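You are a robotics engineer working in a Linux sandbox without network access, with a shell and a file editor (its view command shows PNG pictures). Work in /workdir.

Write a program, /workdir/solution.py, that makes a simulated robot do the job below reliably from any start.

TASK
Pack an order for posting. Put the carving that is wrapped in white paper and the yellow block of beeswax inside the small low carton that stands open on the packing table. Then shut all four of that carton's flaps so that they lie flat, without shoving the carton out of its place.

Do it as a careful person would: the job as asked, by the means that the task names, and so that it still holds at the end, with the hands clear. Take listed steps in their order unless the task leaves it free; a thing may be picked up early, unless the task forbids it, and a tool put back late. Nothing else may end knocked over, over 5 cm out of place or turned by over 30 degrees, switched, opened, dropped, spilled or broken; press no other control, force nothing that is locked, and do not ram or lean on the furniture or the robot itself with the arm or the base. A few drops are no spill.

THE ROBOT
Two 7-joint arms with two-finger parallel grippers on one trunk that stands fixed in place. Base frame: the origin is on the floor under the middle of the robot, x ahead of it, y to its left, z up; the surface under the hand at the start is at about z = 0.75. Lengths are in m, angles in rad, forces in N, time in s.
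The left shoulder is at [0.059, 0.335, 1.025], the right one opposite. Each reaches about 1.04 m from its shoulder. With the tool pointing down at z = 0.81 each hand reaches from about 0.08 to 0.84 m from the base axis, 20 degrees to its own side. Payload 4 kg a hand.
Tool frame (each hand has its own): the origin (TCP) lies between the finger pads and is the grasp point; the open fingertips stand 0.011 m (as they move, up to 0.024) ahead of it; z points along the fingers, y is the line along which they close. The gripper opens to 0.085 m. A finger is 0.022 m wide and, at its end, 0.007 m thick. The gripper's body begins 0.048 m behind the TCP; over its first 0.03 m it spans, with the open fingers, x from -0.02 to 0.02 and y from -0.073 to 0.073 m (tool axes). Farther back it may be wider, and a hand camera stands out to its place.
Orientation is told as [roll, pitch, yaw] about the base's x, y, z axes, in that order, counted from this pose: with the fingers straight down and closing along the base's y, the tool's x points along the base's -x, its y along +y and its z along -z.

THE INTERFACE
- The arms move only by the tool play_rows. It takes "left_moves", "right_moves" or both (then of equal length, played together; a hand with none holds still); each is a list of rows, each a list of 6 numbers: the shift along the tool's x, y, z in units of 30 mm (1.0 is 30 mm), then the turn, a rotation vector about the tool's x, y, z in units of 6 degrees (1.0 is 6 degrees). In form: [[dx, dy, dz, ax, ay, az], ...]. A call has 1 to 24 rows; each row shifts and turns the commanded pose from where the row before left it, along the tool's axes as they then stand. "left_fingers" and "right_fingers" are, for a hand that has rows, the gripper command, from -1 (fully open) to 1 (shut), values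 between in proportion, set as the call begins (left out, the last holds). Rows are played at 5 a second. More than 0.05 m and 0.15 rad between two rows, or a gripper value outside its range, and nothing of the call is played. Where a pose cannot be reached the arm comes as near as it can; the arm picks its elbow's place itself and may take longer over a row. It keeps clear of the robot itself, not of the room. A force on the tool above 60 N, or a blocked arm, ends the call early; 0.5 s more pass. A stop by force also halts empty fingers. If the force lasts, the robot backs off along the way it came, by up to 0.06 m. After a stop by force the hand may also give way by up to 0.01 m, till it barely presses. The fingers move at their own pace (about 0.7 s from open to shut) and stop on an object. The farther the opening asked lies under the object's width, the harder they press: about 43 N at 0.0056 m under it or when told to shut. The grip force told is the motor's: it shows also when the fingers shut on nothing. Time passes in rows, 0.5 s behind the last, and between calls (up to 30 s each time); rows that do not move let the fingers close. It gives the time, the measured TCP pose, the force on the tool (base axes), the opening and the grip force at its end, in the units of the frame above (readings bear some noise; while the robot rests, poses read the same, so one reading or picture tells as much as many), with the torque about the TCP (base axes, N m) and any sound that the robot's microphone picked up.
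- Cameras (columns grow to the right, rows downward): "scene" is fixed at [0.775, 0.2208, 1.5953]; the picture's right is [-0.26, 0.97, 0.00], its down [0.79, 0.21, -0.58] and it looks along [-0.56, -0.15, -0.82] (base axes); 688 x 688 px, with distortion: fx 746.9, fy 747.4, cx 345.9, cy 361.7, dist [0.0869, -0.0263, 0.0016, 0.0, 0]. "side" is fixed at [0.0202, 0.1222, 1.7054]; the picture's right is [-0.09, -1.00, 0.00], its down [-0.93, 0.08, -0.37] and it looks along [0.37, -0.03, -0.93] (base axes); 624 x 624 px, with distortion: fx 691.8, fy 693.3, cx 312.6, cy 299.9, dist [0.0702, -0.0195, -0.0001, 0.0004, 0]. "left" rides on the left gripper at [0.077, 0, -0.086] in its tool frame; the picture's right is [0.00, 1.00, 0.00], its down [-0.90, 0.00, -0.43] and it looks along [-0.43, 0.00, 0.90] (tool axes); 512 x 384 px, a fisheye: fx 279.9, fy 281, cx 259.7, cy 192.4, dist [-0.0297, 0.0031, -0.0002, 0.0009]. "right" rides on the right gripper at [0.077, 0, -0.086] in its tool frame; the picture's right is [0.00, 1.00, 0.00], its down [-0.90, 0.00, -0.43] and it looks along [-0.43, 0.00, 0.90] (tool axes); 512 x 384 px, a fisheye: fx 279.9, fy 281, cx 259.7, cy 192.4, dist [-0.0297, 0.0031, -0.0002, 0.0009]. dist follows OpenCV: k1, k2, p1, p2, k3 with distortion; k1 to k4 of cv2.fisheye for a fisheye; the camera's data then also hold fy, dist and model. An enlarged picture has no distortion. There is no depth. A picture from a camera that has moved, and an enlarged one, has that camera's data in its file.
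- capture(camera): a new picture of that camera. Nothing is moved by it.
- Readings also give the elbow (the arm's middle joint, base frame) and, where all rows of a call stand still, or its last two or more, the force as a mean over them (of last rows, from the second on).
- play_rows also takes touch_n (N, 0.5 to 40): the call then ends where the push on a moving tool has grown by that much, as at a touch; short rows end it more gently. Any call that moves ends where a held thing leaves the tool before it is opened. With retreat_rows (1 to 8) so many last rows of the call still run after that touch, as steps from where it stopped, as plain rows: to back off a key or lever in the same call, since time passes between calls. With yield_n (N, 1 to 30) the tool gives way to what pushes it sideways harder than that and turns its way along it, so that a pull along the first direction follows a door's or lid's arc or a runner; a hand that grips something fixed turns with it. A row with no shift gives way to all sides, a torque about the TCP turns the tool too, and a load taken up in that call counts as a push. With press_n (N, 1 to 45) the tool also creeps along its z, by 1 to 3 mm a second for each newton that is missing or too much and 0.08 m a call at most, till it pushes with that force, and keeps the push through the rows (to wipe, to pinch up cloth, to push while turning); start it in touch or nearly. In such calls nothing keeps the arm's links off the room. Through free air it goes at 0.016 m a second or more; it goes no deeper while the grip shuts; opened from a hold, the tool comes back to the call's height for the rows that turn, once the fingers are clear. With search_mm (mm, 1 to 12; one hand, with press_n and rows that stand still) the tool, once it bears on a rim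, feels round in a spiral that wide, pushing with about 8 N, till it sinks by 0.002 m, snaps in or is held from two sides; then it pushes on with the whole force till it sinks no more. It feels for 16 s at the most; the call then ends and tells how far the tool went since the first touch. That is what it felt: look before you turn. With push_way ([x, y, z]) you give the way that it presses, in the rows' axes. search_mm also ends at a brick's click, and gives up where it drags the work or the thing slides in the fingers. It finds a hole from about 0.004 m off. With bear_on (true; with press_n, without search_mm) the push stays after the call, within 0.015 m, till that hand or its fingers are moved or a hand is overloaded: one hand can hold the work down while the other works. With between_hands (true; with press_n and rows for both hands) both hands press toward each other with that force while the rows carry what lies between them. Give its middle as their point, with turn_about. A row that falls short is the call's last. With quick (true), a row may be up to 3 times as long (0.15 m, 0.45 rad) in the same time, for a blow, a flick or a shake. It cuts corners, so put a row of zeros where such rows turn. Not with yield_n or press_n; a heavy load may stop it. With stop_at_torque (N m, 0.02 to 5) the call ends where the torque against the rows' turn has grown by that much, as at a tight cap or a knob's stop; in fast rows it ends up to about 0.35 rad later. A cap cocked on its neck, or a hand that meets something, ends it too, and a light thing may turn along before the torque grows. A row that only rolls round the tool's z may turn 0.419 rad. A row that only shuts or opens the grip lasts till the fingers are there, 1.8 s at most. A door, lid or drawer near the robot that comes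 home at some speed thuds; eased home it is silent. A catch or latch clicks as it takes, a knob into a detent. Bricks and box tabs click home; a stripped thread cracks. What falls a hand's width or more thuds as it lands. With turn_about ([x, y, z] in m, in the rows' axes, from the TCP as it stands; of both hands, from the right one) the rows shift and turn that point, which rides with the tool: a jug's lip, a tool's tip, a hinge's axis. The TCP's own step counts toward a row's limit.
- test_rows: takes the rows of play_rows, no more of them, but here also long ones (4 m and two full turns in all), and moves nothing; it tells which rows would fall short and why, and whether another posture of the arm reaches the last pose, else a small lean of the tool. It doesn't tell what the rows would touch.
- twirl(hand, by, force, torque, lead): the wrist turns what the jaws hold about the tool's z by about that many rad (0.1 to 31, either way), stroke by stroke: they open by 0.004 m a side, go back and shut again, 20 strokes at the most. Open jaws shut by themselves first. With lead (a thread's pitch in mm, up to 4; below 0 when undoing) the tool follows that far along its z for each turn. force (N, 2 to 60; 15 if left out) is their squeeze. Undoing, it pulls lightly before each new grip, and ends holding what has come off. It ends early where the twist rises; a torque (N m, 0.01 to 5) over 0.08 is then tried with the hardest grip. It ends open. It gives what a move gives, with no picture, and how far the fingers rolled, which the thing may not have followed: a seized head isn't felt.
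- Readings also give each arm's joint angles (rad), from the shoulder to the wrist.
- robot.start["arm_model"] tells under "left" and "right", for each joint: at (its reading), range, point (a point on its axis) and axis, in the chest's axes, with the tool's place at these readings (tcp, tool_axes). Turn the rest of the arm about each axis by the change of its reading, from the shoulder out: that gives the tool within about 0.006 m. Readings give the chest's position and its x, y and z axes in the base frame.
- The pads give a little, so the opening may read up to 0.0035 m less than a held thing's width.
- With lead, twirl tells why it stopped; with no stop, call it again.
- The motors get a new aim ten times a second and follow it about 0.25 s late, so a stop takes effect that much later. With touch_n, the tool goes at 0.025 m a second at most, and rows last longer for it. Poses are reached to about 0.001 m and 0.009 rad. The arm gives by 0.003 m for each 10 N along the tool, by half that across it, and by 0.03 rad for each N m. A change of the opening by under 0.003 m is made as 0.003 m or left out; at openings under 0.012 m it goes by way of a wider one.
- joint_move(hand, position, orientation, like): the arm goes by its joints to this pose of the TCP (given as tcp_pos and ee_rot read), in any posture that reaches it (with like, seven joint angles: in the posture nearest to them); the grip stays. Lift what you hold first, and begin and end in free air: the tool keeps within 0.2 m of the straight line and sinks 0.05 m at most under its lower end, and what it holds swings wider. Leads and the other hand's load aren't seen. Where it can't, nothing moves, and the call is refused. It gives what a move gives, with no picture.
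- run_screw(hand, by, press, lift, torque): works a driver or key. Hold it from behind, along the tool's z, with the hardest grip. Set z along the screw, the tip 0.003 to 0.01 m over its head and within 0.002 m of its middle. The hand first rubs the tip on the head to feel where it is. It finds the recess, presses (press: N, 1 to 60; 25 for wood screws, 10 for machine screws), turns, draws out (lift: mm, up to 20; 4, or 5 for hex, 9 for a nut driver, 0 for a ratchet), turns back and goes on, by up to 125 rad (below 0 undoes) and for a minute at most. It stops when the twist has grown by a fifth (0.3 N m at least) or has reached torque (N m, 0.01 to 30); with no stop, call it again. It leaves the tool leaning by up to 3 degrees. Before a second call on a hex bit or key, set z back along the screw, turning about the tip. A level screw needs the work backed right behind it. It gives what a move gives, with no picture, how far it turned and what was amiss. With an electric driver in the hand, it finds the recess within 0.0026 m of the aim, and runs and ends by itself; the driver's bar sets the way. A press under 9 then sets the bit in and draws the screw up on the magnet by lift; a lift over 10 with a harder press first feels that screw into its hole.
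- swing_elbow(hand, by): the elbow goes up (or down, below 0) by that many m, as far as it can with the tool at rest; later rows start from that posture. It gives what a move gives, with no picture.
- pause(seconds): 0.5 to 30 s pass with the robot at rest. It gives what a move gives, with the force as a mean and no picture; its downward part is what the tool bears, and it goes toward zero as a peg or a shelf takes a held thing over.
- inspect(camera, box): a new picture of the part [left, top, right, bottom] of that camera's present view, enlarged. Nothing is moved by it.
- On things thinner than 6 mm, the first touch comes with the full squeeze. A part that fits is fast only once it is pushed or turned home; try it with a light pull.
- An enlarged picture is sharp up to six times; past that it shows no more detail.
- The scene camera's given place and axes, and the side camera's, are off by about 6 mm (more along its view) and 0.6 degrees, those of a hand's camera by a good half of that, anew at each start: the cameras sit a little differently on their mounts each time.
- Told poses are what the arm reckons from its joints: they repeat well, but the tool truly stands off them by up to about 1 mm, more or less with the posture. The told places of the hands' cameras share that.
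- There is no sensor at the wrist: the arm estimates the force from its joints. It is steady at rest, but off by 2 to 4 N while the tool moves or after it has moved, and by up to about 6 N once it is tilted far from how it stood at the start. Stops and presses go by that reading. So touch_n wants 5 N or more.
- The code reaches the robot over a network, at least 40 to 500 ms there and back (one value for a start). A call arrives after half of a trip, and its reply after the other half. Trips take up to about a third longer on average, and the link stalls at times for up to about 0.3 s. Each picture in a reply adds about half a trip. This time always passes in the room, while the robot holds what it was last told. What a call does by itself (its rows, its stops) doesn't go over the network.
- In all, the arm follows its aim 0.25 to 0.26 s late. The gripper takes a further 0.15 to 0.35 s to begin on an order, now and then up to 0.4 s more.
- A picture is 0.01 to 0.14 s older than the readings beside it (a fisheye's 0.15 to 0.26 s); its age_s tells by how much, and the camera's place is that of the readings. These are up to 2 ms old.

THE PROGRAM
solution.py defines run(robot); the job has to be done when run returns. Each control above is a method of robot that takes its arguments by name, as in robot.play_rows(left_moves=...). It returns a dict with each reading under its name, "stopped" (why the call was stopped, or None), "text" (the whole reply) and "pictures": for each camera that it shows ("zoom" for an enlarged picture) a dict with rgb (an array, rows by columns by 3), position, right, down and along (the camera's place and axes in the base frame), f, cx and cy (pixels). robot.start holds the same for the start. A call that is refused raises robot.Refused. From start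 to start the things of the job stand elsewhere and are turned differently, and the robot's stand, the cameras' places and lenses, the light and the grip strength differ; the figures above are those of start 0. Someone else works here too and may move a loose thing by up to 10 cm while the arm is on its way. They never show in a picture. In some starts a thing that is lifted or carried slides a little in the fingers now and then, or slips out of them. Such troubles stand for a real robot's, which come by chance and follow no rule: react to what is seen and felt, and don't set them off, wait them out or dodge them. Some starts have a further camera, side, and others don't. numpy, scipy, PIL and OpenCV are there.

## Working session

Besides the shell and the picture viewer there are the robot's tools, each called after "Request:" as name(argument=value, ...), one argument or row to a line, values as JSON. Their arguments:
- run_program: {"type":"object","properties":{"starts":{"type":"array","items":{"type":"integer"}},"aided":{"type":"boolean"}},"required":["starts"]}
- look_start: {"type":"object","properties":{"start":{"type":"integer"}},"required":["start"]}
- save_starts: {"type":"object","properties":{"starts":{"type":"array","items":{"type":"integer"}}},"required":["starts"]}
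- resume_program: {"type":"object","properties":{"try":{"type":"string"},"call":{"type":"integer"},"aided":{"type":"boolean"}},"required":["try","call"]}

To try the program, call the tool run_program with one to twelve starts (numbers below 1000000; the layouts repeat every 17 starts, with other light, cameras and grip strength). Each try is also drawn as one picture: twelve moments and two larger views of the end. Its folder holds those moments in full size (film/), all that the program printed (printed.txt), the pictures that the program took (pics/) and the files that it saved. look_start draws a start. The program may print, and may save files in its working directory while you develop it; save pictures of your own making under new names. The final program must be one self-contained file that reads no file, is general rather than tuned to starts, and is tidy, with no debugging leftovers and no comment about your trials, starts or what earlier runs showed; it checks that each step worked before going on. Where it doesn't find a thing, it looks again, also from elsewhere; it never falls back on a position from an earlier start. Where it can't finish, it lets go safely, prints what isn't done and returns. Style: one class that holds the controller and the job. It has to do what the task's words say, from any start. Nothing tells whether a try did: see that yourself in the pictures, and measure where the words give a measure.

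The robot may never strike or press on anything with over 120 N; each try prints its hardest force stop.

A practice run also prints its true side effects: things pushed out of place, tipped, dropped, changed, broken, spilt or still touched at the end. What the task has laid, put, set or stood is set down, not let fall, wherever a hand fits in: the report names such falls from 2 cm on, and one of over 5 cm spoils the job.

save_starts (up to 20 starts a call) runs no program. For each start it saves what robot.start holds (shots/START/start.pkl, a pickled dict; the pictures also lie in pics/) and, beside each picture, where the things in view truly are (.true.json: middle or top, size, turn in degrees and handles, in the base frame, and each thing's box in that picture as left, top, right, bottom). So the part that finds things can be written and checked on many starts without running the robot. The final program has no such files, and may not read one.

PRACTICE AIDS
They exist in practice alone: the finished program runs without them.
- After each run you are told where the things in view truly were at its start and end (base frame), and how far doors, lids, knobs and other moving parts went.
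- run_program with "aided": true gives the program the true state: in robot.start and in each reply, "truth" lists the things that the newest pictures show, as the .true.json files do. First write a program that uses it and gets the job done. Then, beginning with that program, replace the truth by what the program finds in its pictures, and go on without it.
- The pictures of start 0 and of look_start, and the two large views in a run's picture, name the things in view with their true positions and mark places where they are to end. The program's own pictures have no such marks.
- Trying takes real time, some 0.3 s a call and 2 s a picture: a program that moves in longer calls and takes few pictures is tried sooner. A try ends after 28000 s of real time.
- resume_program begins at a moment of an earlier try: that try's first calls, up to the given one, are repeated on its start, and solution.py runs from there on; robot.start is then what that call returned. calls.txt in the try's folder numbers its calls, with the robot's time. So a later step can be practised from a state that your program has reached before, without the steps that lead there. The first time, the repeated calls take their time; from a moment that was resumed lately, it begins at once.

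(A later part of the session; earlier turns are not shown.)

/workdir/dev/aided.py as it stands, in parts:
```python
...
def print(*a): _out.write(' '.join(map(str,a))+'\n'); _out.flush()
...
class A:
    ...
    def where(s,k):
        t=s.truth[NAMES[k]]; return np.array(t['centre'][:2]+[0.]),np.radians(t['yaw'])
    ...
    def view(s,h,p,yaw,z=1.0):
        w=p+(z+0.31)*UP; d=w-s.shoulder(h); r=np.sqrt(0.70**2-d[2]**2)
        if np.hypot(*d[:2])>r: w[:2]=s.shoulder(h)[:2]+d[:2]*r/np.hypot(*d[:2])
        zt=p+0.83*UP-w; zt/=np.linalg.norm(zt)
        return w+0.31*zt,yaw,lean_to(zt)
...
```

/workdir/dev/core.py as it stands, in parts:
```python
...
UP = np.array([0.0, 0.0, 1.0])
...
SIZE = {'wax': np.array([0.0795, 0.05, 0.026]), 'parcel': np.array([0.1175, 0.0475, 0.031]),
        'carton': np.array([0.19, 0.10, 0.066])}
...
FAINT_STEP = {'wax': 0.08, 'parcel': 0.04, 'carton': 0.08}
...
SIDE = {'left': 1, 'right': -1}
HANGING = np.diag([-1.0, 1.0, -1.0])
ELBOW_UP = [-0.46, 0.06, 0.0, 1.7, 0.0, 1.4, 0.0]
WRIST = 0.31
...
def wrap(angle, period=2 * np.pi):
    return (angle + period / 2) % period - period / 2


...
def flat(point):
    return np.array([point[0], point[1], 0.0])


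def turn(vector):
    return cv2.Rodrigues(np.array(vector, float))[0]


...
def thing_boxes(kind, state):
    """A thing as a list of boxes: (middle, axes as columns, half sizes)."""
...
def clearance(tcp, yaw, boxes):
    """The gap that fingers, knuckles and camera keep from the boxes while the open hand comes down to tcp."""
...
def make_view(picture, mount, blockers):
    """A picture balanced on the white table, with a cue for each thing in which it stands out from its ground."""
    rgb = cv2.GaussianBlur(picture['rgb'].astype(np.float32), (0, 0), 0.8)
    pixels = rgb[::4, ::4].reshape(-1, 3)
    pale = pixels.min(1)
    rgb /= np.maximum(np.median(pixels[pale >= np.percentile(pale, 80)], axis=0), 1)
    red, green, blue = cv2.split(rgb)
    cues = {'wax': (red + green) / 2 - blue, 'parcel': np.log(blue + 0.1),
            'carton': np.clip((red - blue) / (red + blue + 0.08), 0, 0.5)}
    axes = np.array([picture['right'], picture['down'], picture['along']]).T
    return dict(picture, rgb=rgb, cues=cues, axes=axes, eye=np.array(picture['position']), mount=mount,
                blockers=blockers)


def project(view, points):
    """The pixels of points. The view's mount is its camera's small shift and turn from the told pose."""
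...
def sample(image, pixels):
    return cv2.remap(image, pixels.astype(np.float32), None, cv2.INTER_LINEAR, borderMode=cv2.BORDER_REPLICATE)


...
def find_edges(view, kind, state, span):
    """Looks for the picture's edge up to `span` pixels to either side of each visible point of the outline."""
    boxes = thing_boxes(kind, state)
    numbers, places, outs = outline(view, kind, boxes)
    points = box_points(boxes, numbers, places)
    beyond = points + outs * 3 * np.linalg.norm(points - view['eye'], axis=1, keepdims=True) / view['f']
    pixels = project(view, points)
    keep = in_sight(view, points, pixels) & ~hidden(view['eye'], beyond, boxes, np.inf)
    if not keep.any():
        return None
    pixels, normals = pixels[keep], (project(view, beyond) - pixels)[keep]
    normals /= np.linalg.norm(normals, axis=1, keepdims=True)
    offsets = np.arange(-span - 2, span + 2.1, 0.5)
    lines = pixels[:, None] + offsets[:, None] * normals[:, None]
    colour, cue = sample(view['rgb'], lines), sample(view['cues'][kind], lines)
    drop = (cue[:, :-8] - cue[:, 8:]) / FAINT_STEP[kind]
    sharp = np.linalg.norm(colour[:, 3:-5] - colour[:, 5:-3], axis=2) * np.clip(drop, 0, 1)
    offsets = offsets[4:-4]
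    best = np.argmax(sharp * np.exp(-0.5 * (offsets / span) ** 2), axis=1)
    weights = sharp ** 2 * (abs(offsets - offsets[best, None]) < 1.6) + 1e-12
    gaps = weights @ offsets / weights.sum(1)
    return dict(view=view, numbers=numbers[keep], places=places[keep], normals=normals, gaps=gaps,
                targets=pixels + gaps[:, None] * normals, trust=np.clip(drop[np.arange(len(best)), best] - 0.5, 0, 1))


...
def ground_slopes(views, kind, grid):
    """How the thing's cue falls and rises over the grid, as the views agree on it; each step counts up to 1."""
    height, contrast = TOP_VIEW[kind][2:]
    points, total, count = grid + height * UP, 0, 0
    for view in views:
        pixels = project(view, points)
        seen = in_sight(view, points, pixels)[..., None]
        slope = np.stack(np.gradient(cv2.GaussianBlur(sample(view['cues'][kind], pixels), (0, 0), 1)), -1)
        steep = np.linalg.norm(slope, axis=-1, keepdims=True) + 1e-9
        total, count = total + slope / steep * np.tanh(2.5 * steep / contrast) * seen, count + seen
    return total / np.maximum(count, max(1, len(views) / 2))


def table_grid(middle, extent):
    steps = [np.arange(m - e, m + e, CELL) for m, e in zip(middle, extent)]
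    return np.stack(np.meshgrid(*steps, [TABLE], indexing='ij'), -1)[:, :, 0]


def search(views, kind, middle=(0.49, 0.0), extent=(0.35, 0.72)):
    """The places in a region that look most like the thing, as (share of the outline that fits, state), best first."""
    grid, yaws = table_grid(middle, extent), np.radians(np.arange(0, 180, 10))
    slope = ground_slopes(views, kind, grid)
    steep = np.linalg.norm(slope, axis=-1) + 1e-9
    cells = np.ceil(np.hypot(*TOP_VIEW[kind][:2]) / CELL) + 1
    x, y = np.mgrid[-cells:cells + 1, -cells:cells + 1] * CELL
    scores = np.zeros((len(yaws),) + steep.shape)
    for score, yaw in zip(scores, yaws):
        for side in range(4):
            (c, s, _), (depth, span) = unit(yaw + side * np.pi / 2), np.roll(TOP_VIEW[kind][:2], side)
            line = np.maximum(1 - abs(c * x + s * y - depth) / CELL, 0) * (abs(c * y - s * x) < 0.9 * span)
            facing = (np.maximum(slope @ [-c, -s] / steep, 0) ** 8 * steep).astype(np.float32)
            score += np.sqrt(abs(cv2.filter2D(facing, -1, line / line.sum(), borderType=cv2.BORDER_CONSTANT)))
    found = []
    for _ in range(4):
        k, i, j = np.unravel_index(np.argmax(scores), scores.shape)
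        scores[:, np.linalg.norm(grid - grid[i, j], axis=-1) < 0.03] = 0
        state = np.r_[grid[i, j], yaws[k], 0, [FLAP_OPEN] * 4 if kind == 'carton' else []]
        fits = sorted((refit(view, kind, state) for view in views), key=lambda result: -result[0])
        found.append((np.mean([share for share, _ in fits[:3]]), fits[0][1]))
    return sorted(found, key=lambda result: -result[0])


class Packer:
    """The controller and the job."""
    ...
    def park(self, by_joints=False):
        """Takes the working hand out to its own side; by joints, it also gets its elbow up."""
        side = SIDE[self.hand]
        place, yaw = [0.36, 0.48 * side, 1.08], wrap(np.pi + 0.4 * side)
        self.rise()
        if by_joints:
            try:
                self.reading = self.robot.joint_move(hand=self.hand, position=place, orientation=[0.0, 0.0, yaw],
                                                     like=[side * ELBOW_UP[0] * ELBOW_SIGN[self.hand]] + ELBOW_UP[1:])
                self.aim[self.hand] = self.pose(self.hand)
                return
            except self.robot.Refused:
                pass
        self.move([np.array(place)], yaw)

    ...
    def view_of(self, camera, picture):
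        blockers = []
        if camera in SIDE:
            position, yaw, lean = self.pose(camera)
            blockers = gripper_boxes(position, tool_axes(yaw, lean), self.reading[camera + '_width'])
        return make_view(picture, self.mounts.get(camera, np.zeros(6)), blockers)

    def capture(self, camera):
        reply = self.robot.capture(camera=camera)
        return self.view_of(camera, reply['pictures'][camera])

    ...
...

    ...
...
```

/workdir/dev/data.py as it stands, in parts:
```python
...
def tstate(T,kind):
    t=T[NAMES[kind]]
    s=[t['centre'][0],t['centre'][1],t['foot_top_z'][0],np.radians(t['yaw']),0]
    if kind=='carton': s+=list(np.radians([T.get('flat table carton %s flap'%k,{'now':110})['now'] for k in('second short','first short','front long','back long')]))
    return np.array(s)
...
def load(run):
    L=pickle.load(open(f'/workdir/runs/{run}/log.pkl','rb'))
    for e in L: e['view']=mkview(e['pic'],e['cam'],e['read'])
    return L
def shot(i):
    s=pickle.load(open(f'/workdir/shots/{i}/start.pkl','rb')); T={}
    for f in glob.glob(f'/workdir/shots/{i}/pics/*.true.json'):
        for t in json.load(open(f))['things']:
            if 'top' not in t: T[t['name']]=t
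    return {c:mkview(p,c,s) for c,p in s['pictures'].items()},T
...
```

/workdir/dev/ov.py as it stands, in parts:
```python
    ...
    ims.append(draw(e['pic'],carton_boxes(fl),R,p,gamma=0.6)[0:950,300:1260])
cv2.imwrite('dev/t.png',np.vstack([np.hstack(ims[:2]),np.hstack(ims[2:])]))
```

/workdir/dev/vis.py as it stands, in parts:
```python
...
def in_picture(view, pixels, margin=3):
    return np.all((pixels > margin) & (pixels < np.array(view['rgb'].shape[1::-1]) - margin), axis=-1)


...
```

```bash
    def measure_carton(self):
        """Finds the carton. A hand's first two views of it, from opposite sides, also tell how its camera sits."""
        if self.hand in self.mounts:
            return self.locate('carton')
        state, views = self.where['carton'], []
        for side in (-1, 1):
            self.hover(state, bearing(self.hand, state) + side * np.pi / 2, 1.0)
            views.append(self.look('carton'))
        self.recognise('carton', views[-1])
        state = self.where['carton']
        spread = np.r_[0.02, 0.02, 0, 0.2, 0, 0.03 * (state[5:] > 1)]
        state, mount = fit(views, 'carton', state, spread, MOUNT_SPREAD)
        if min(match(dict(view, mount=mount), 'carton', state) for view in views) > GOOD_FIT:
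            self.where['carton'], self.mounts[self.hand] = state, mount
        else:
            self.locate('carton')

    def in_carton(self, kind):
        carton = self.where['carton']
        offset = (self.where[kind][:3] - carton[:3]) @ turn(carton[3] * UP)
        return bool(np.all(abs(offset[:2]) < SIZE['carton'][:2] / 2 - 0.015))

    def in_hand(self):
        """The held thing's kind, and its state by the way it was gripped."""
        kind, shift, drop = self.held
        position, yaw, _ = self.pose(self.hand)
        return kind, np.r_[position + shift * unit(yaw) - drop * UP, yaw, 0]

    # ---- picking and placing

    def choose_grasp(self, kind):
        """The best way to grip a thing across its width, as (shift along it, yaw); None if the hand has no room."""
        state, options = self.where[kind], []
        others = [box for other in self.where if other != kind for box in thing_boxes(other, self.where[other])]
        for yaw in (state[3], state[3] + np.pi):
            for shift in np.array([0, -0.1, 0.1, -0.2, 0.2]) * SIZE[kind][0]:
                tcp = flat(state) - shift * unit(yaw) + self.grip_height(kind) * UP
                gap, twist = clearance(tcp, yaw, others), abs(self.twist(tcp, yaw))
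                failures = sum(np.linalg.norm(tcp - place) < 0.03 and abs(wrap(yaw - old)) < 1 for place, old in self.blocked)
                if gap > 0.002 and twist < 2.9:
                    options.append((10 * failures + 60 * abs(shift) + 0.1 * twist - 150 * min(gap, 0.015), shift, yaw))
        return min(options)[1:] if options else None

    def grip_height(self, kind):
        return self.where[kind][2] + SIZE[kind][2] - GRIP_DEPTH[kind] + 0.021

    def drag_clear(self, kind):
        """Slides a thing that lies too near the carton away from it, with the shut fingers on its top."""
        state, carton = self.where[kind], self.where['carton']
        frame = turn(carton[3] * UP)
        offset = flat(state - carton[:5]) @ frame
        away = frame @ (offset - np.clip(offset, -SIZE['carton'] / 2, SIZE['carton'] / 2))
        away /= np.linalg.norm(away)
        yaw = np.arctan2(-away[1], -away[0])
        yaw += np.pi * (abs(self.twist(state, yaw)) > 2.7)
        top = flat(state) + (TABLE + SIZE[kind][2] + SHUT_TIP) * UP
        self.grip(0)
        self.move([flat(top) + CARRY * UP], yaw)
        self.move([top], touch_n=8)
        self.move([self.aim[self.hand][0]], press_n=8)
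        self.move([self.aim[self.hand][0] + 0.04 * away], step=0.005, press_n=8)
        self.rise()

    def pick(self, kind):
        """Grips a thing that has just been found and lifts it; tells whether it is held."""
        grasp = self.choose_grasp(kind)
        if grasp is None:
            self.drag_clear(kind)
            return False
        (shift, yaw), old, width = grasp, self.where[kind], SIZE[kind][1]
        place = flat(old) - shift * unit(yaw)
        self.grip(width + 0.024)
        if not self.move([place + CARRY * UP], yaw):
            return False
        if self.move([place + 0.84 * UP], touch_n=10):
            if not self.recognise(kind, self.look(kind)):
                return False
            state = self.where[kind]
            if np.linalg.norm(state[:2] - old[:2]) > 0.012 or abs(wrap(state[3] - yaw, np.pi)) > 0.15:
                return False
            yaw += wrap(state[3] - yaw, np.pi)
            place = flat(state) - shift * unit(yaw)
            if self.move([place + 0.83 * UP, place + self.grip_height(kind) * UP], yaw, touch_n=10):
                self.grip(0)
                if abs(self.opening() - width) > 0.008:
                    self.grip(width + 0.024)
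                    return False
                self.held = kind, shift, self.grip_height(kind) - state[2]
                self.rise()
                return self.holding()
        self.blocked.append((place + self.grip_height(kind) * UP, yaw))
        return False

    def holding(self):
        """Whether the hand still holds its thing. One that has slipped out will be sought under the hand."""
        if self.held:
            kind, state = self.in_hand()
            if 'left the tool' in str(self.reading['stopped']) or self.opening() < SIZE[kind][1] - 0.008:
                self.where[kind] = np.r_[state[:2], TABLE, state[3:]]
                self.held = None
                self.grip(min(self.opening() + 0.01, SIZE[kind][1] + 0.007))
                self.rise()
        return bool(self.held)

    def set_down(self, ground, lowest):
        """Lowers the held thing onto the ground under it and lets go, unless it is stopped well above it."""
        kind, _, drop = self.held
        place, height = flat(self.aim[self.hand][0]), max(ground + drop + 0.001, lowest)
        for _ in range(2):
            self.move([place + height * UP], touch_n=10)
            if not self.holding():
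                return
            if self.pose(self.hand)[0][2] < max(ground + drop + 0.015, lowest + 0.003):
                self.where[kind] = np.r_[self.in_hand()[1][:2], ground, self.aim[self.hand][1], 0]
                self.held = None
                self.grip(self.opening() + 0.007)
                break
            self.move([place + (self.pose(self.hand)[0][2] + 0.008) * UP])
        self.rise()

    def set_aside(self, place):
        self.rise()
        self.move([flat(place) + CARRY * UP], self.easy_yaw(place, place[3]))
        if self.holding():
            self.set_down(TABLE, TABLE)

    def free_spot(self, kind):
        """A bare spot on the table that both hands reach."""
        grid = table_grid((0.44, 0.0), (0.14, 0.36))
        busy = np.linalg.norm(ground_slopes(self.overview, 'parcel', grid), axis=-1)
        cost = cv2.blur(busy, (35, 35))
        for other in set(self.where) - {kind}:
            distance = np.linalg.norm(flat(self.where[other])[:2] - grid[..., :2], axis=-1)
            cost += 20 * np.maximum(SIZE[other][0] / 2 + 0.13 - distance, 0)
        cost += 20 * np.maximum(abs(grid[..., 0] - 0.44) - 0.04, 0) + 20 * np.maximum(abs(grid[..., 1]) - 0.2, 0)
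        return np.r_[grid[np.unravel_index(np.argmin(cost), cost.shape)], 0, 0]

    def wax_in_carton(self):
        """The way toward the wax's end of the carton, and along it the wax's middle and its inner face."""
        carton, wax = self.where['carton'], self.where['wax']
        along = unit(carton[3]) * np.copysign(1, flat(wax - carton[:5]) @ unit(carton[3]))
        middle = flat(wax - carton[:5]) @ along
        return along, middle, middle - abs(along @ turn(wax[3] * UP)) @ SIZE['wax'] / 2

    def berth(self, kind):
        """Where a thing is to be set down in the carton: the place, its yaw and the height of the ground there."""
        carton = self.where['carton']
        if kind == 'wax':
            along = unit(carton[3]) * np.copysign(1, -from_shoulder(self.hand, carton) @ unit(carton[3]))
            return flat(carton) + 0.027 * along, carton[3] + np.pi / 2, FLOOR
        along, middle, face = self.wax_in_carton()
        if INNER_END + face > SIZE['parcel'][0] + 0.005:
            return flat(carton) + (face - INNER_END) / 2 * along, carton[3], FLOOR
        return flat(carton) + min(middle, 0.026) * along, carton[3], FLOOR + SIZE['wax'][2]

    def put_in(self, kind):
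        """Carries the held thing over the carton, checks on both from there, and lowers it in."""
        for _ in range(3):
            place, yaw, _ = self.berth(kind)
            yaw = self.easy_yaw(place, yaw)
            arrived = self.move([place - self.held[1] * unit(yaw) + CARRY * UP], yaw)
            if not self.holding() or not arrived:
                return
            view = self.look('carton')
            share, carton = refit(view, 'carton', self.where['carton'])
            if share > GOOD_FIT and np.linalg.norm(carton[:2] - self.where['carton'][:2]) < 0.008:
                break
            self.locate('carton')
            if not self.holding():
                return
        if min(self.where['carton'][5:]) < np.radians(95):
            return
        self.where['carton'][:4] = (self.where['carton'][:4] + carton[:4]) / 2
        self.measure_grip(dict(view, blockers=view['blockers'][:-1]))
        place, wanted, ground = self.berth(kind)
        self.move([place - self.held[1] * unit(yaw) + 0.915 * UP], yaw + wrap(wanted - yaw, np.pi))
        if self.holding():
            self.set_down(ground, LOWEST[kind])

    def measure_grip(self, view):
        """Sees whether the held thing has slid in the fingers."""
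        kind, state = self.in_hand()
        state, _ = fit([view], kind, state, [0.006, 0.006, 0.006, 0.02, 0.05], spans=(24, 14, 9, 5, 3))
        if match(view, kind, state) > GOOD_FIT:
            position, yaw, _ = self.pose(self.hand)
            sag = abs(state[4]) * SIZE[kind][0] / 2
            self.held = kind, (state[:3] - position) @ unit(yaw), position[2] - state[2] + sag

    def pack(self, kind):
        """Gets a thing into the carton. Where no hand reaches both, one lays it down for the other."""
        for _ in range(10):
            state, carton = self.where[kind], self.where['carton']
            inside = self.in_carton(kind)
            if not inside:
                self.use(min(SIDE, key=lambda hand: (not self.reaches(hand, state, 0.12), not self.reaches(hand, carton, 0.03),
                                                     np.linalg.norm(from_shoulder(hand, state)))))
            hand = self.hand
            direct = self.reaches(hand, carton, 0.03)
            if direct and not inside:
                self.measure_carton()
                self.spread_flaps()
                self.use(hand)
            self.locate(kind)
            if self.in_carton(kind):
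                return
            if self.hand != hand or not self.reaches(hand, self.where[kind], 0.2) or not self.pick(kind):
                continue
            if direct:
                self.put_in(kind)
            if self.holding():
                self.set_aside(self.where[kind] if direct else self.free_spot(kind))
            if self.held:
                break
        raise RuntimeError(f'the {kind} could not be got into the carton')

    def make_room(self):
        """Slides the wax to its end of the carton with the shut fingers. If it lies askew, it stays to be stacked on."""
        for _ in range(2):
            along, _, face = self.wax_in_carton()
            carton = self.where['carton']
            if face > 0.033 or abs(wrap(self.where['wax'][3] - carton[3], np.pi)) < 1.1:
                return
            start, low = flat(carton) + (face - 0.017) * along, (FLOOR + 0.016 + SHUT_TIP) * UP
            self.grip(0)
            self.move([start + CARRY * UP], self.easy_yaw(start, carton[3] + np.pi / 2))
            self.move([start + 0.86 * UP])
            if self.move([start + low], touch_n=10):
                self.move([flat(carton) + 0.029 * along + low], step=0.005)
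                self.move([flat(carton) + 0.02 * along + low])
                self.where['wax'][:2] += (0.038 - face) * along[:2]
            self.rise()
            self.locate('wax')

    # ---- flaps

    def by_flap(self, number, out, up):
        """The TCP at which the near side of the shut fingers' tip is so far outside of a flap's hinge and above it."""
        carton, (facing, offset, height, _) = self.where['carton'], FLAPS[number]
        finger = 0.011 if number < 2 else 0.007
        return carton[:3] + (offset + out + finger) * unit(carton[3] + facing) + (height + up + SHUT_TIP) * UP

    def spread_flaps(self):
        """Pushes back any flap that leans over the opening."""
        carton = self.where['carton']
        for number in np.flatnonzero(carton[5:] < np.radians(95)):
            self.grip(0)
            self.move([self.by_flap(number, -0.06, 0.09)], self.easy_yaw(carton, carton[3]))
            if self.move([self.by_flap(number, -0.06, 0.015)], touch_n=10):
                self.move([self.by_flap(number, -0.025, 0.025), self.by_flap(number, -0.01, 0.03)], step=0.008)
            self.rise()
            carton[5 + number] = FLAP_OPEN

    def fold(self, number):
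        """Swings a flap over with the shut fingers and presses it down; tells whether it was felt to lie flat."""
        carton = self.where['carton']
        start = np.clip(np.degrees(carton[5 + number]) + 20, 130 if number < 2 else 160, 180)
        rising, falling = np.radians(np.arange(start, 89, -10)), np.radians(np.arange(80, 9, -10))
        arc = [(0.002 - 0.049 * np.cos(a), 0.049 * np.sin(a) - 0.014) for a in rising]
        arc += [(0.002 * np.sin(a) - 0.036 * np.cos(a), 0.036 * np.sin(a) + 0.002 * np.cos(a)) for a in falling]
        out, up = arc[0][0] + 0.008, arc[0][1] - 0.004
        self.rise()
        self.move([self.by_flap(number, out, 0.09)], self.easy_yaw(carton, carton[3]))
        self.move([self.by_flap(number, out, up)], touch_n=10)
        if self.pose(self.hand)[0][2] > self.by_flap(number, out, up + 0.008)[2]:
            return False
        self.move([self.by_flap(number, *point) for point in arc], step=0.012)
        self.move([self.by_flap(number, -0.036, -0.005)], step=0.004, touch_n=8)
        height = self.pose(self.hand)[0][2] - self.by_flap(number, -0.036, 0)[2]
        carton[5 + number] = 0
        return -0.003 < height < 0.006

    def shut_flaps(self):
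        """Folds the short flaps, then the long ones, and looks after each pair whether they are down."""
        if not self.reaches(self.hand, self.where['carton'], 0):
            self.use(self.nearest_hand(self.where['carton']))
        self.grip(0)
        self.measure_carton()
        for pair in ((0, 1), (2, 3)):
            up = pair
            for _ in range(3):
                unsure = [number for number in up if not self.fold(number)]
                carton = self.where['carton']
                self.hover(carton, None, 1.0)
                view = self.look('carton')
                share, state = refit(view, 'carton', read_flaps(view, carton))
                if share > GOOD_FIT:
                    self.where['carton'] = state
                up = [number for number in pair if number in unsure or self.where['carton'][5 + number] > 0.3]
                if not up:
                    break
            else:
                if pair == (2, 3) or max(self.where['carton'][5:7]) > 0.3:
                    raise RuntimeError('a flap does not lie flat')

    # ---- the job

    def do_job(self):
        self.overview = [self.view_of(camera, picture) for camera, picture in self.robot.start['pictures'].items()]
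        for kind in SIZE:
            self.where[kind] = search(self.overview, kind)[0][1]
        for self.hand in SIDE:
            self.park(by_joints=True)
        self.hand = None
        self.pack('wax')
        self.make_room()
        self.to_do.pop(0)
        self.pack('parcel')
        self.to_do.pop(0)
        self.shut_flaps()
        self.to_do.pop(0)

    def run(self):
        try:
            self.do_job()
        except (RuntimeError, self.robot.Refused) as trouble:
            print(f'Stopped: {trouble}. Not done: {"; ".join(self.to_do)}.')
            if self.holding():
                self.set_aside(self.where[self.held[0]])
        else:
            print('The beeswax and the carving are in the carton, and its four flaps are shut.')
        self.park()


ELBOW_SIGN = {'left': 1, 'right': -1}


def run(robot):
    Packer(robot).run()
E
cat > dev/wrap.py <<'E'
import pickle, time, traceback
exec(open('/workdir/dev/core.py').read())
NAMES={'wax':'beeswax block','parcel':'carving wrapped in paper','carton':'flat table carton'}
_out=open('notes.txt','w'); LOG=[]; TRUTH={}
np.set_printoptions(precision=1,suppress=True,linewidth=170)
def note(*a): _out.write(' '.join(map(str,a))+'\n'); _out.flush()
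def tstate(kind):
    t=TRUTH.get(NAMES[kind])
    if not t: return None
    s=[t['centre'][0],t['centre'][1],t['foot_top_z'][0],np.radians(t['yaw']),np.radians(t['tilt'])]
    if kind=='carton': s+=list(np.radians([TRUTH.get('flat table carton %s flap'%k,{'now':110})['now'] for k in('second short','first short','front long','back long')]))
    return np.array(s)
def err(kind,s):
    t=tstate(kind)
    if t is None: return str(np.round(s,3).tolist())
    return f'err {(s-t)[:3]*1000} {np.degrees(wrap(s[3]-t[3],np.pi)):.1f} tilt {np.degrees(t[4]):.0f}'+(f' flaps {np.degrees(s[5:]).round()} true {np.degrees(t[5:])}' if kind=='carton' else '')
class Proxy:
    def __init__(s,r): s.r=r; s.start=r.start; s.Refused=r.Refused; s.n=0; s.t=0; s.see(r.start)
    def see(s,o):
        for t in o.get('truth') or []:
            if 'top' not in t: TRUTH[t['name']]=t
        s.t=o.get('t',s.t)
    def __getattr__(s,n):
        def f(**k):
            o=getattr(s.r,n)(**k); s.n+=1; s.see(o); return o
        return f
class Dev(Packer):
    depth=0
    def say(s,*a): note('%3d %5.1f'%(s.robot.n,s.robot.t),' '*s.depth,*a)
    def view_of(s,camera,picture):
        v=Packer.view_of(s,camera,picture)
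        LOG.append(dict(tag=s.stack[-1] if s.stack else 'start',cam=camera,pic=picture,truth=dict(TRUTH),read={k:x for k,x in s.reading.items() if k not in('pictures','truth','text','arm_model')},mount=v['mount'],where={k:x.copy() for k,x in s.where.items()},held=s.held))
        v['n']=len(LOG)-1; return v
    def move(s,points,*a,**k):
        ok=Packer.move(s,points,*a,**k)
        if not ok: s.say('MOVE short',np.round(points[-1],3).tolist(),(s.pose(s.hand)[0]-points[-1])*1000,str(s.reading['stopped'])[:40],s.reading[s.hand+'_force'],'' if s.reading['stopped'] else (s.reading[s.hand+'_joint angles'],[l for l in s.reading['text'].split('\n') if not l.startswith(('t:','left_','right_','chest','left joints','right joints'))]))
        return ok
    stack=[]
def traced(name,extra=None):
    def f(s,*a,**k):
        s.stack.append(name+''.join('_'+x for x in a if isinstance(x,str))); s.depth+=1
        try: r=getattr(Packer,name)(s,*a,**k)
        finally: s.depth-=1; s.stack.pop()
        s.say(name,[x for x in a if isinstance(x,(str,int))],s.hand,'->',r,extra(s,*a) if extra else ''); return r
    setattr(Dev,name,f)
traced('recognise',lambda s,k,v:f"#{v['n']} share {match(v,k,s.where[k]):.2f} {err(k,s.where[k])}")
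traced('measure_carton',lambda s:f"{err('carton',s.where['carton'])} mount {s.mounts.get(s.hand,np.zeros(6))*1000}")
traced('measure_grip',lambda s,v:f"#{v['n']} held {np.array(s.held[1:])*1000} {err(*s.in_hand())} carton {match(v,'carton',s.where['carton']):.2f} {err('carton',s.where['carton'])}")
traced('pick',lambda s,k:f"{s.held} w {s.opening()} q {s.reading[s.hand+'_joint angles']}")
traced('fold',lambda s,n:f"h {(s.pose(s.hand)[0]-s.by_flap(n,-0.036,0))[2]*1000:.1f}")
traced('make_room',lambda s:np.array(s.wax_in_carton()[1:])*1000)
traced('shut_flaps',lambda s:err('carton',s.where['carton']))
for n in('choose_grasp','put_in','set_down','set_aside','drag_clear','free_spot'): traced(n)
def run(robot):
    d=Dev(Proxy(robot))
    try: JOB(d)
    except Exception: print(traceback.format_exc()[-700:])
    finally: pickle.dump(LOG,open('log.pkl','wb'))
def JOB(d): d.run()
E
cp dev/wrap.py solution.py; python - <<'E'
import pickle,numpy as np
s=pickle.load(open('/workdir/shots/0/start.pkl','rb'))
print(s['arm_model']['right']['axis'], s['arm_model']['right']['at'])
E
```

```text
[[0.0, 0.0, 1.0], [-0.1425, 0.9898, 0.0], [-0.3414, -0.0492, -0.9386], [-0.5916, 0.7872, 0.1739], [-0.7861, -0.6111, 0.0922], [-0.6138, 0.7895, -0.0001], [-0.0006, -0.0004, 1.0]] [0.14294, 0.35221, -0.52866, 1.35734, 0.17575, 1.47777, 2.47889]
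```

```bash
cd /workdir; python - <<'E'
s=open('dev/core.py').read()
s=s.replace("like=[side * ELBOW_UP[0] * ELBOW_SIGN[self.hand]] + ELBOW_UP[1:])","like=ELBOW_UP)")
s=s.replace("ELBOW_SIGN = {'left': 1, 'right': -1}\n\n\n","")
s=s.replace("ELBOW_UP = [-0.46, 0.06, 0.0, 1.7, 0.0, 1.4, 0.0]","ELBOW_UP = [-0.55, 0.25, 0.0, 1.45, 0.0, 1.45, 0.0]")
s=s.replace("[0.36, 0.48 * side, 1.08], wrap(np.pi + 0.4 * side)","[0.42, 0.55 * side, 1.1], wrap(np.pi + 0.55 * side)")
open('dev/core.py','w').write(s)
E
cat > /tmp/g.py <<'E'
import pickle,json,glob,time,numpy as np
exec(open('/workdir/dev/core.py').read())
NAMES={'wax':'beeswax block','parcel':'carving wrapped in paper','carton':'flat table carton'}
class R: pass
for i in range(17):
    r=R(); r.start=pickle.load(open(f'/workdir/shots/{i}/start.pkl','rb')); T={}
    for f in glob.glob(f'/workdir/shots/{i}/pics/*.true.json'):
        for t in json.load(open(f))['things']:
            if 'top' not in t: T[t['name']]=t
    p=Packer(r); t0=time.time(); V=[p.view_of(c,x) for c,x in r.start['pictures'].items() if c!='side']; line=f'{i:2d}'
    for k in SIZE:
        C=search(V,k); t=np.array(T[NAMES[k]]['centre'][:2]); d=[np.linalg.norm(c[:2]-t) for _,c in C]; p.where[k]=C[0][1]
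        line+=f' | {k[0]} d{d[0]*1000:3.0f} a{np.degrees(wrap(C[0][1][3]-np.radians(T[NAMES[k]]["yaw"]),np.pi)):3.0f} {C[0][0]:.2f} vs {max([c[0] for c,dd in zip(C,d) if dd>0.02]+[0]):.2f}'
    for k in('wax','parcel'):
        st=p.where[k]; o=[b for x in p.where if x!=k for b in thing_boxes(x,p.where[x])]
        line+=' gap '+str([round(1000*clearance(flat(st)+p.grip_height(k)*UP,st[3]+a,o)) for a in(0,np.pi)])
    print(line,round(time.time()-t0,1))
E
python /tmp/g.py
```

```text
 0 | w d  9 a  1 0.81 vs 0.19 | p d  1 a -1 0.74 vs 0.53 | c d 10 a  0 0.77 vs 0.39 gap [127, 140] gap [7, -16] 1.7
 1 | w d 19 a  0 0.65 vs 0.25 | p d 20 a -2 0.53 vs 0.53 | c d 21 a  0 0.62 vs 0.62 gap [177, 181] gap [104, 68] 1.5
 2 | w d  2 a  0 0.62 vs 0.26 | p d  1 a  1 0.64 vs 0.61 | c d  8 a  1 0.86 vs 0.33 gap [211, 211] gap [84, 48] 1.6
 3 | w d  7 a -0 0.67 vs 0.30 | p d  6 a  0 0.86 vs 0.36 | c d  6 a  0 0.87 vs 0.33 gap [178, 228] gap [63, 63] 1.6
 4 | w d 15 a  0 0.73 vs 0.38 | p d488 a 17 0.63 vs 0.63 | c d  9 a -0 0.91 vs 0.18 gap [19, 19] gap [-19, -17] 1.6
 5 | w d 15 a  0 0.78 vs 0.38 | p d  9 a -0 0.33 vs 0.32 | c d  7 a  1 0.76 vs 0.30 gap [29, 29] gap [241, 241] 1.6
 6 | w d 16 a  0 0.79 vs 0.39 | p d 16 a  1 0.73 vs 0.44 | c d  8 a  1 0.85 vs 0.31 gap [9, 18] gap [66, 16] 1.6
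 7 | w d  3 a -1 0.97 vs 0.43 | p d  1 a  1 0.76 vs 0.60 | c d 10 a -0 0.90 vs 0.27 gap [50, 90] gap [157, 107] 1.6
 8 | w d  2 a -0 0.64 vs 0.26 | p d  2 a -3 0.61 vs 0.40 | c d  1 a  1 0.79 vs 0.22 gap [206, 256] gap [45, 45] 1.7
 9 | w d 18 a -1 0.63 vs 0.48 | p d  9 a -1 0.76 vs 0.54 | c d  9 a  0 0.90 vs 0.25 gap [166, 186] gap [69, 69] 1.6
10 | w d  5 a -0 0.66 vs 0.25 | p d  5 a -2 0.60 vs 0.37 | c d  3 a  0 0.91 vs 0.28 gap [179, 229] gap [30, 30] 1.6
11 | w d  5 a  0 0.66 vs 0.00 | p d  4 a 19 0.57 vs 0.49 | c d  3 a  0 0.93 vs 0.33 gap [189, 239] gap [75, 25] 1.6
12 | w d 10 a -1 0.59 vs 0.23 | p d  2 a -2 0.68 vs 0.41 | c d  4 a  1 0.88 vs 0.00 gap [322, 322] gap [67, 18] 1.6
13 | w d  4 a  1 0.53 vs 0.24 | p d541 a 22 0.62 vs 0.62 | c d 10 a -1 0.93 vs 0.35 gap [223, 266] gap [182, 182] 1.6
14 | w d  6 a  0 0.91 vs 0.48 | p d261 a 51 0.61 vs 0.61 | c d  5 a  0 0.86 vs 0.29 gap [215, 265] gap [-20, -16] 1.7
15 | w d  3 a  0 0.79 vs 0.46 | p d  4 a -0 0.88 vs 0.39 | c d  3 a -1 0.82 vs 0.11 gap [12, 12] gap [11, 11] 1.6
16 | w d  3 a -0 0.67 vs 0.20 | p d  9 a  0 0.68 vs 0.49 | c d  3 a -1 0.80 vs 0.00 gap [59, 59] gap [132, 101] 1.5
```

```bash
cd /workdir; python - <<'E'
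s=open('dev/core.py').read()
s=s.replace("""        scores[:, np.linalg.norm(grid - grid[i, j], axis=-1) < 0.03] = 0
""","""        score = (scores[k, i, j] / 4) ** 2
        scores[:, np.linalg.norm(grid - grid[i, j], axis=-1) < 0.03] = 0
""")
s=s.replace("found.append((np.mean([share for share, _ in fits[:3]]), fits[0][1]))","found.append((score * np.mean([share for share, _ in fits[:3]]), *fits[0]))")
s=s.replace("    return sorted(found, key=lambda result: -result[0])","    search.last=sorted(found, key=lambda result: -result[0])\n    return [result[1:] for result in sorted(found, key=lambda result: -result[0])]")
open('/tmp/core2.py','w').write(s)
E
cat > /tmp/g.py <<'E'
import pickle,json,glob,time,numpy as np
exec(open('/tmp/core2.py').read())
NAMES={'wax':'beeswax block','parcel':'carving wrapped in paper','carton':'flat table carton'}
class R: pass
for cams in (('scene','left','right'),('scene','left','right','side')):
 for grow in (None,0.012):
  out={k:[] for k in SIZE}
  for i in range(17):
    r=R(); r.start=pickle.load(open(f'/workdir/shots/{i}/start.pkl','rb')); T={}
    for f in glob.glob(f'/workdir/shots/{i}/pics/*.true.json'):
        for t in json.load(open(f))['things']:
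            if 'top' not in t: T[t['name']]=t
    p=Packer(r); V=[p.view_of(c,r.start['pictures'][c]) for c in cams]
    for k in ('carton','wax','parcel'):
        search(V,k); C=search.last; t=np.array(T[NAMES[k]]['centre'][:2]); d=[np.linalg.norm(c[2][:2]-t) for c in C]
        out[k].append(max([c[0] for c,dd in zip(C,d) if dd<0.03]+[0])/max([c[0] for c,dd in zip(C,d) if dd>0.03]+[.01]))
        if grow:
            for v in V: v['blockers']=v['blockers']+[(m,a,h+grow) for m,a,h in thing_boxes(k,C[0][2])]
  print(len(cams),grow,{k:np.sort(v)[[0,1,2,3,8]].round(1).tolist() for k,v in out.items()},np.argsort(out['parcel'])[:3])
E
python /tmp/g.py
```

```text
3 None {'wax': [9.5, 10.1, 10.8, 12.1, 30.1], 'parcel': [1.0, 1.3, 1.4, 1.5, 1.9], 'carton': [3.7, 4.0, 5.1, 5.6, 7.8]} [ 4  5 11]
3 0.012 {'wax': [8.2, 10.1, 11.5, 12.7, 23.2], 'parcel': [0.9, 1.0, 1.4, 1.4, 2.4], 'carton': [3.7, 4.0, 5.1, 5.6, 7.8]} [ 5 14  4]
4 None {'wax': [9.6, 12.8, 13.2, 13.4, 34.1], 'parcel': [1.2, 1.2, 1.5, 1.6, 2.1], 'carton': [4.1, 5.5, 6.1, 6.2, 8.6]} [5 4 0]
4 0.012 {'wax': [9.6, 11.7, 12.8, 13.2, 26.7], 'parcel': [0.9, 1.2, 1.4, 1.6, 2.2], 'carton': [4.1, 5.5, 6.1, 6.2, 8.6]} [ 4  5 14]
```

```bash
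cd /workdir; cat > /tmp/h.py <<'E'
import pickle,json,glob,time,numpy as np
exec(open('/tmp/core2.py').read())
class R: pass
ims=[]
for i in (4,5,14,0,11):
    r=R(); r.start=pickle.load(open(f'/workdir/shots/{i}/start.pkl','rb'))
    p=Packer(r); V=[p.view_of(c,r.start['pictures'][c]) for c in ('scene','left','right')]
    search(V,'parcel'); C=search.last; print(i,[(round(float(c[0]),2),round(c[1],2),c[2][:2].round(2).tolist()) for c in C])
    G=table_grid((.49,0),(.35,.72)); sl=ground_slopes(V,'parcel',G)
    L=[sample(np.clip(v['rgb'][:,:,::-1]*200,0,255).astype(np.uint8),project(v,G+.029*UP)) for v in V]+[cv2.cvtColor((np.linalg.norm(sl,axis=-1)*255).astype(np.uint8),cv2.COLOR_GRAY2BGR)]
    for im in L:
        im=cv2.resize(im,None,fx=1.35,fy=1.35)
        for n,c in enumerate(C):
            q=(c[2][1]+0.72)/CELL*1.35,(c[2][0]-0.14)/CELL*1.35; cv2.putText(im,str(n),(int(q[0])-4,int(q[1])+4),0,0.5,(0,0,255),1)
        ims.append(im)
cv2.imwrite('dev/t.png',np.vstack([np.hstack(ims[k:k+4]) for k in range(0,len(ims),4)]))
E
python /tmp/h.py
```

```text
4 [(0.26, 0.77, [0.39, 0.03]), (0.25, 0.59, [0.44, -0.45]), (0.18, 0.64, [0.64, -0.47]), (0.09, 0.5, [0.33, -0.61])]
5 [(0.1, 0.58, [0.46, -0.27]), (0.08, 0.44, [0.32, 0.43]), (0.08, 0.4, [0.29, 0.09]), (0.04, 0.44, [0.36, -0.55])]
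14 [(0.25, 0.8, [0.51, -0.17]), (0.17, 0.78, [0.38, 0.07]), (0.12, 0.74, [0.41, 0.07]), (0.04, 0.52, [0.38, -0.51])]
0 [(0.34, 1.0, [0.3, -0.06]), (0.22, 0.58, [0.4, 0.07]), (0.15, 0.55, [0.46, 0.3]), (0.12, 0.44, [0.29, 0.15])]
11 [(0.2, 0.59, [0.54, -0.36]), (0.14, 0.53, [0.49, -0.12]), (0.08, 0.44, [0.33, -0.17]), (0.07, 0.38, [0.34, -0.12])]
```

View /workdir/dev/t.png

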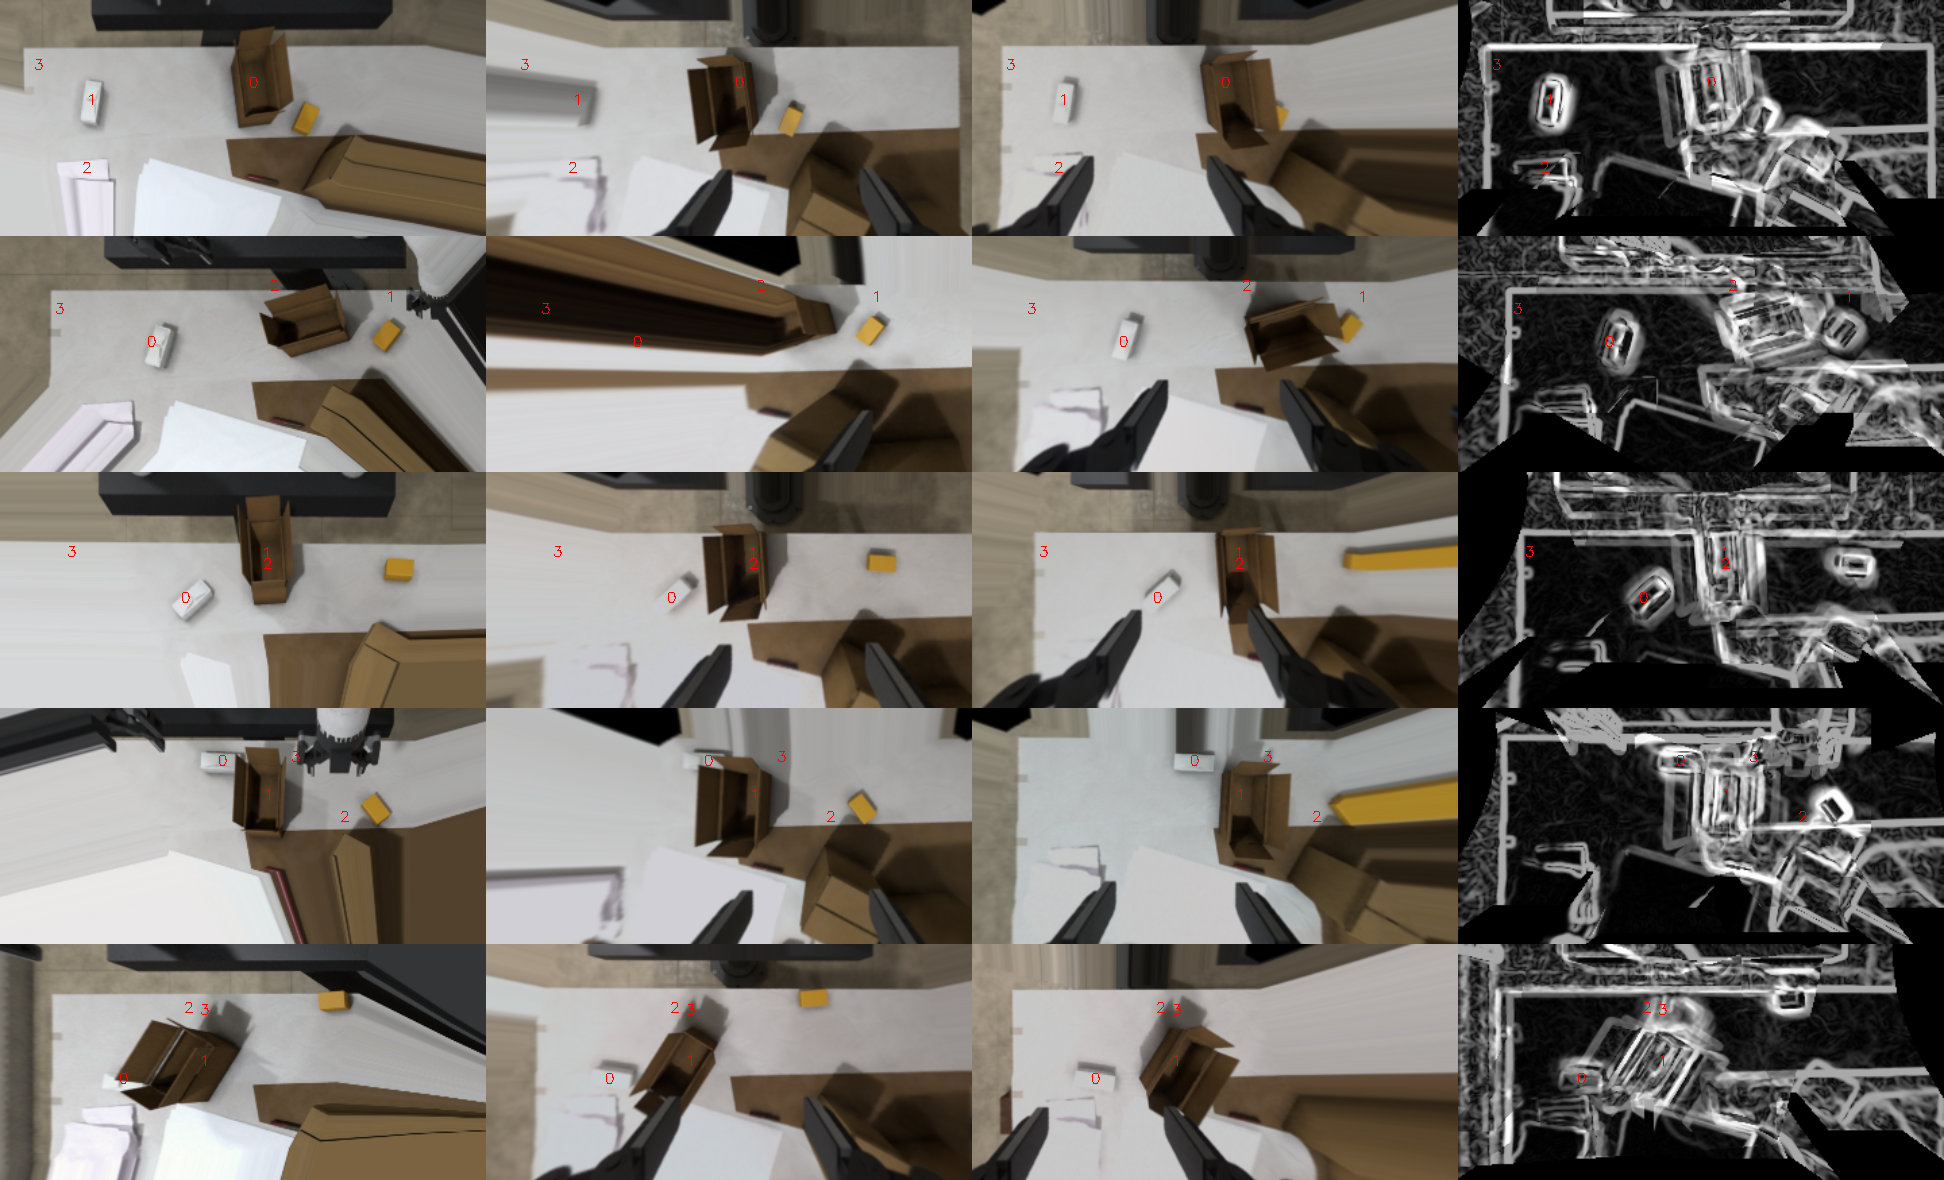

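```bash
cd /workdir; cat > /tmp/i.py <<'E'
import sys; sys.path.insert(0,'/workdir/dev')
from data import *
np.set_printoptions(precision=2,suppress=True,linewidth=150)
def stats(v,T,k,z):
    s=tstate(T,k); g=np.stack(np.meshgrid(np.linspace(-.35,.35,9),np.linspace(-.3,.3,7),[0]),-1).reshape(-1,3)*SIZE[k]@turn(s[3]*UP).T+s[:3]+z*UP
    px=project(v,g,np.zeros(6))
    if not in_picture(v,px).all(): return None
    c=sample(v['rgb'],px[None])[0]; r,gg,b=c.T
    sat=(r-b)/(r+b+.08); y=(gg-b)/(gg+b+.08)
    return np.r_[np.percentile(sat,[10,90]),np.percentile(y,[10,90]),np.percentile(b,[10,90]),np.percentile((r+gg)/2-b,[10,90])]
print('sat, g-sat, blue, chroma')
for r in ('007_start1','007_start12','007_start13','007_start15'):
    for e in load(r):
        if e['tag'] in('in_parcel',): print(r,e['tag'],stats(e['view'],e['truth'],'parcel',.03))
        if e['tag'] in('in_wax','near_wax'): print(r,e['tag'],stats(e['view'],e['truth'],'wax',.025))
for k,z in(('wax',.025),('parcel',.03),('carton',.1)):
    A=np.array([x for i in range(17) for V,T in [shot(i)] for c,v in V.items() if c!='side' and (x:=stats(v,T,k,z)) is not None])
    print(k,np.percentile(A,[10,50,90,100],axis=0),sep='\n')
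E
python /tmp/i.py
```

```text
sat, g-sat, blue, chroma
007_start1 near_wax [0.59 0.62 0.5  0.53 0.2  0.24 0.65 0.68]
007_start1 in_wax [0.56 0.59 0.44 0.48 0.11 0.14 0.32 0.41]
007_start1 in_parcel [-0.01  0.01 -0.    0.01  0.47  1.02 -0.02  0.02]
007_start12 near_wax [0.63 0.66 0.53 0.56 0.15 0.17 0.58 0.62]
007_start12 in_wax [0.59 0.61 0.48 0.51 0.07 0.16 0.27 0.52]
007_start12 in_parcel [0.03 0.04 0.01 0.02 0.65 0.8  0.03 0.05]
007_start13 near_wax [0.62 0.65 0.52 0.54 0.06 0.19 0.29 0.63]
007_start13 in_wax [0.56 0.59 0.45 0.49 0.08 0.18 0.26 0.48]
007_start13 in_parcel [0.02 0.03 0.01 0.02 0.68 0.85 0.03 0.05]
007_start15 near_wax [0.61 0.64 0.52 0.55 0.16 0.2  0.61 0.64]
007_start15 in_wax [0.56 0.61 0.45 0.51 0.07 0.15 0.25 0.49]
007_start15 in_parcel [-0.01  0.   -0.    0.01  0.68  0.99 -0.01  0.01]
wax
[[0.32 0.46 0.21 0.37 0.15 0.18 0.17 0.5 ]
 [0.53 0.59 0.43 0.5  0.19 0.22 0.52 0.57]
 [0.6  0.62 0.51 0.53 0.31 0.39 0.58 0.62]
 [0.62 0.64 0.53 0.55 0.34 0.69 0.64 0.65]]
parcel
[[-0.02 -0.01 -0.01  0.    0.77  0.94 -0.04 -0.  ]
 [-0.01  0.01 -0.    0.01  0.94  1.02 -0.01  0.01]
 [ 0.01  0.04  0.01  0.03  1.    1.15  0.02  0.06]
 [ 0.02  0.32  0.02  0.2   1.08  1.2   0.04  0.16]]
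carton
[[0.16 0.34 0.05 0.21 0.01 0.12 0.02 0.11]
 [0.28 0.4  0.16 0.25 0.02 0.17 0.05 0.15]
 [0.32 0.44 0.2  0.28 0.07 0.21 0.09 0.17]
 [0.36 0.46 0.22 0.3  0.16 0.48 0.13 0.21]]
```

```bash
cd /workdir; cp /tmp/core2.py dev/core.py; python - <<'E'
s=open('dev/core.py').read()
s=s.replace('''    """A picture balanced on the white table, with a cue for each thing in which it stands out from its ground."""''','''    """A picture balanced on the white table. For each thing it marks the pixels of that thing's colour and
    holds a cue that is higher on the thing than around it."""''')
s=s.replace("""    cues = {'wax': (red + green) / 2 - blue, 'parcel': np.log(blue + 0.1),
            'carton': np.clip((red - blue) / (red + blue + 0.08), 0, 0.5)}
""","""    brown, yellow = (red - blue) / (red + blue + 0.08), (green - blue) / (green + blue + 0.08)
    colours = {'wax': yellow > 0.35, 'parcel': (brown < 0.15) & (blue > 0.25), 'carton': brown > 0.15}
    colours = {kind: cv2.dilate(mask.astype(np.float32), np.ones((3, 3))) for kind, mask in colours.items()}
    cues = {'wax': (red + green) / 2 - blue, 'parcel': np.log(blue + 0.1), 'carton': np.clip(brown, 0, 0.5)}
""")
s=s.replace("""    return dict(picture, rgb=rgb, cues=cues, axes=axes, eye=np.array(picture['position']), mount=mount,
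                blockers=blockers)""","""    return dict(picture, rgb=rgb, colours=colours, cues=cues, axes=axes, eye=np.array(picture['position']),
                mount=mount, blockers=blockers)""")
s=s.replace("drop = (cue[:, :-8] - cue[:, 8:]) / FAINT_STEP[kind]","drop = (cue[:, :-8] - cue[:, 8:]) / FAINT_STEP[kind] * sample(view['colours'][kind], lines)[:, :-8]")
s=s.replace("""        total, count = total + slope / steep * np.tanh(2.5 * steep / contrast) * seen, count + seen""","""        near = cv2.dilate(sample(view['colours'][kind], pixels), np.ones((3, 3)))[..., None]
        total, count = total + slope / steep * np.tanh(2.5 * steep / contrast) * near * seen, count + seen""")
open('/tmp/core2.py','w').write(s)
s=s.replace("    search.last=sorted(found, key=lambda result: -result[0])\n","")
open('dev/core.py','w').write(s)
E
sed -i 's/for grow in (None,0.012)/for grow in (None,)/' /tmp/g.py; python /tmp/g.py
```

```text
3 None {'wax': [6.8, 9.7, 13.2, 13.7, 27.6], 'parcel': [0.9, 1.4, 1.5, 1.7, 2.4], 'carton': [3.7, 5.1, 5.7, 5.9, 8.5]} [5 4 1]
4 None {'wax': [14.3, 20.1, 26.7, 31.4, 42.3], 'parcel': [1.2, 1.4, 1.6, 2.1, 2.9], 'carton': [4.2, 5.5, 5.7, 6.2, 8.4]} [ 5  4 13]
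```

```bash
cd /workdir; python - <<'E'
s=open('dev/core.py').read()
old=s[s.index("        self.overview = ["):s.index("        self.pack('wax')")]
new='''        self.overview = [self.view_of(camera, picture) for camera, picture in self.robot.start['pictures'].items()]
        for hand in SIDE:
            self.hand = hand
            self.park(by_joints=True)
        self.overview += [self.capture(hand) for hand in SIDE]
        self.hand = None
        for kind in SIZE:
            self.where[kind] = search(self.overview, kind)[0][1]
'''
s=s.replace(old,new)
open('dev/core.py','w').write(s)
E
```

```text
(no output)
```

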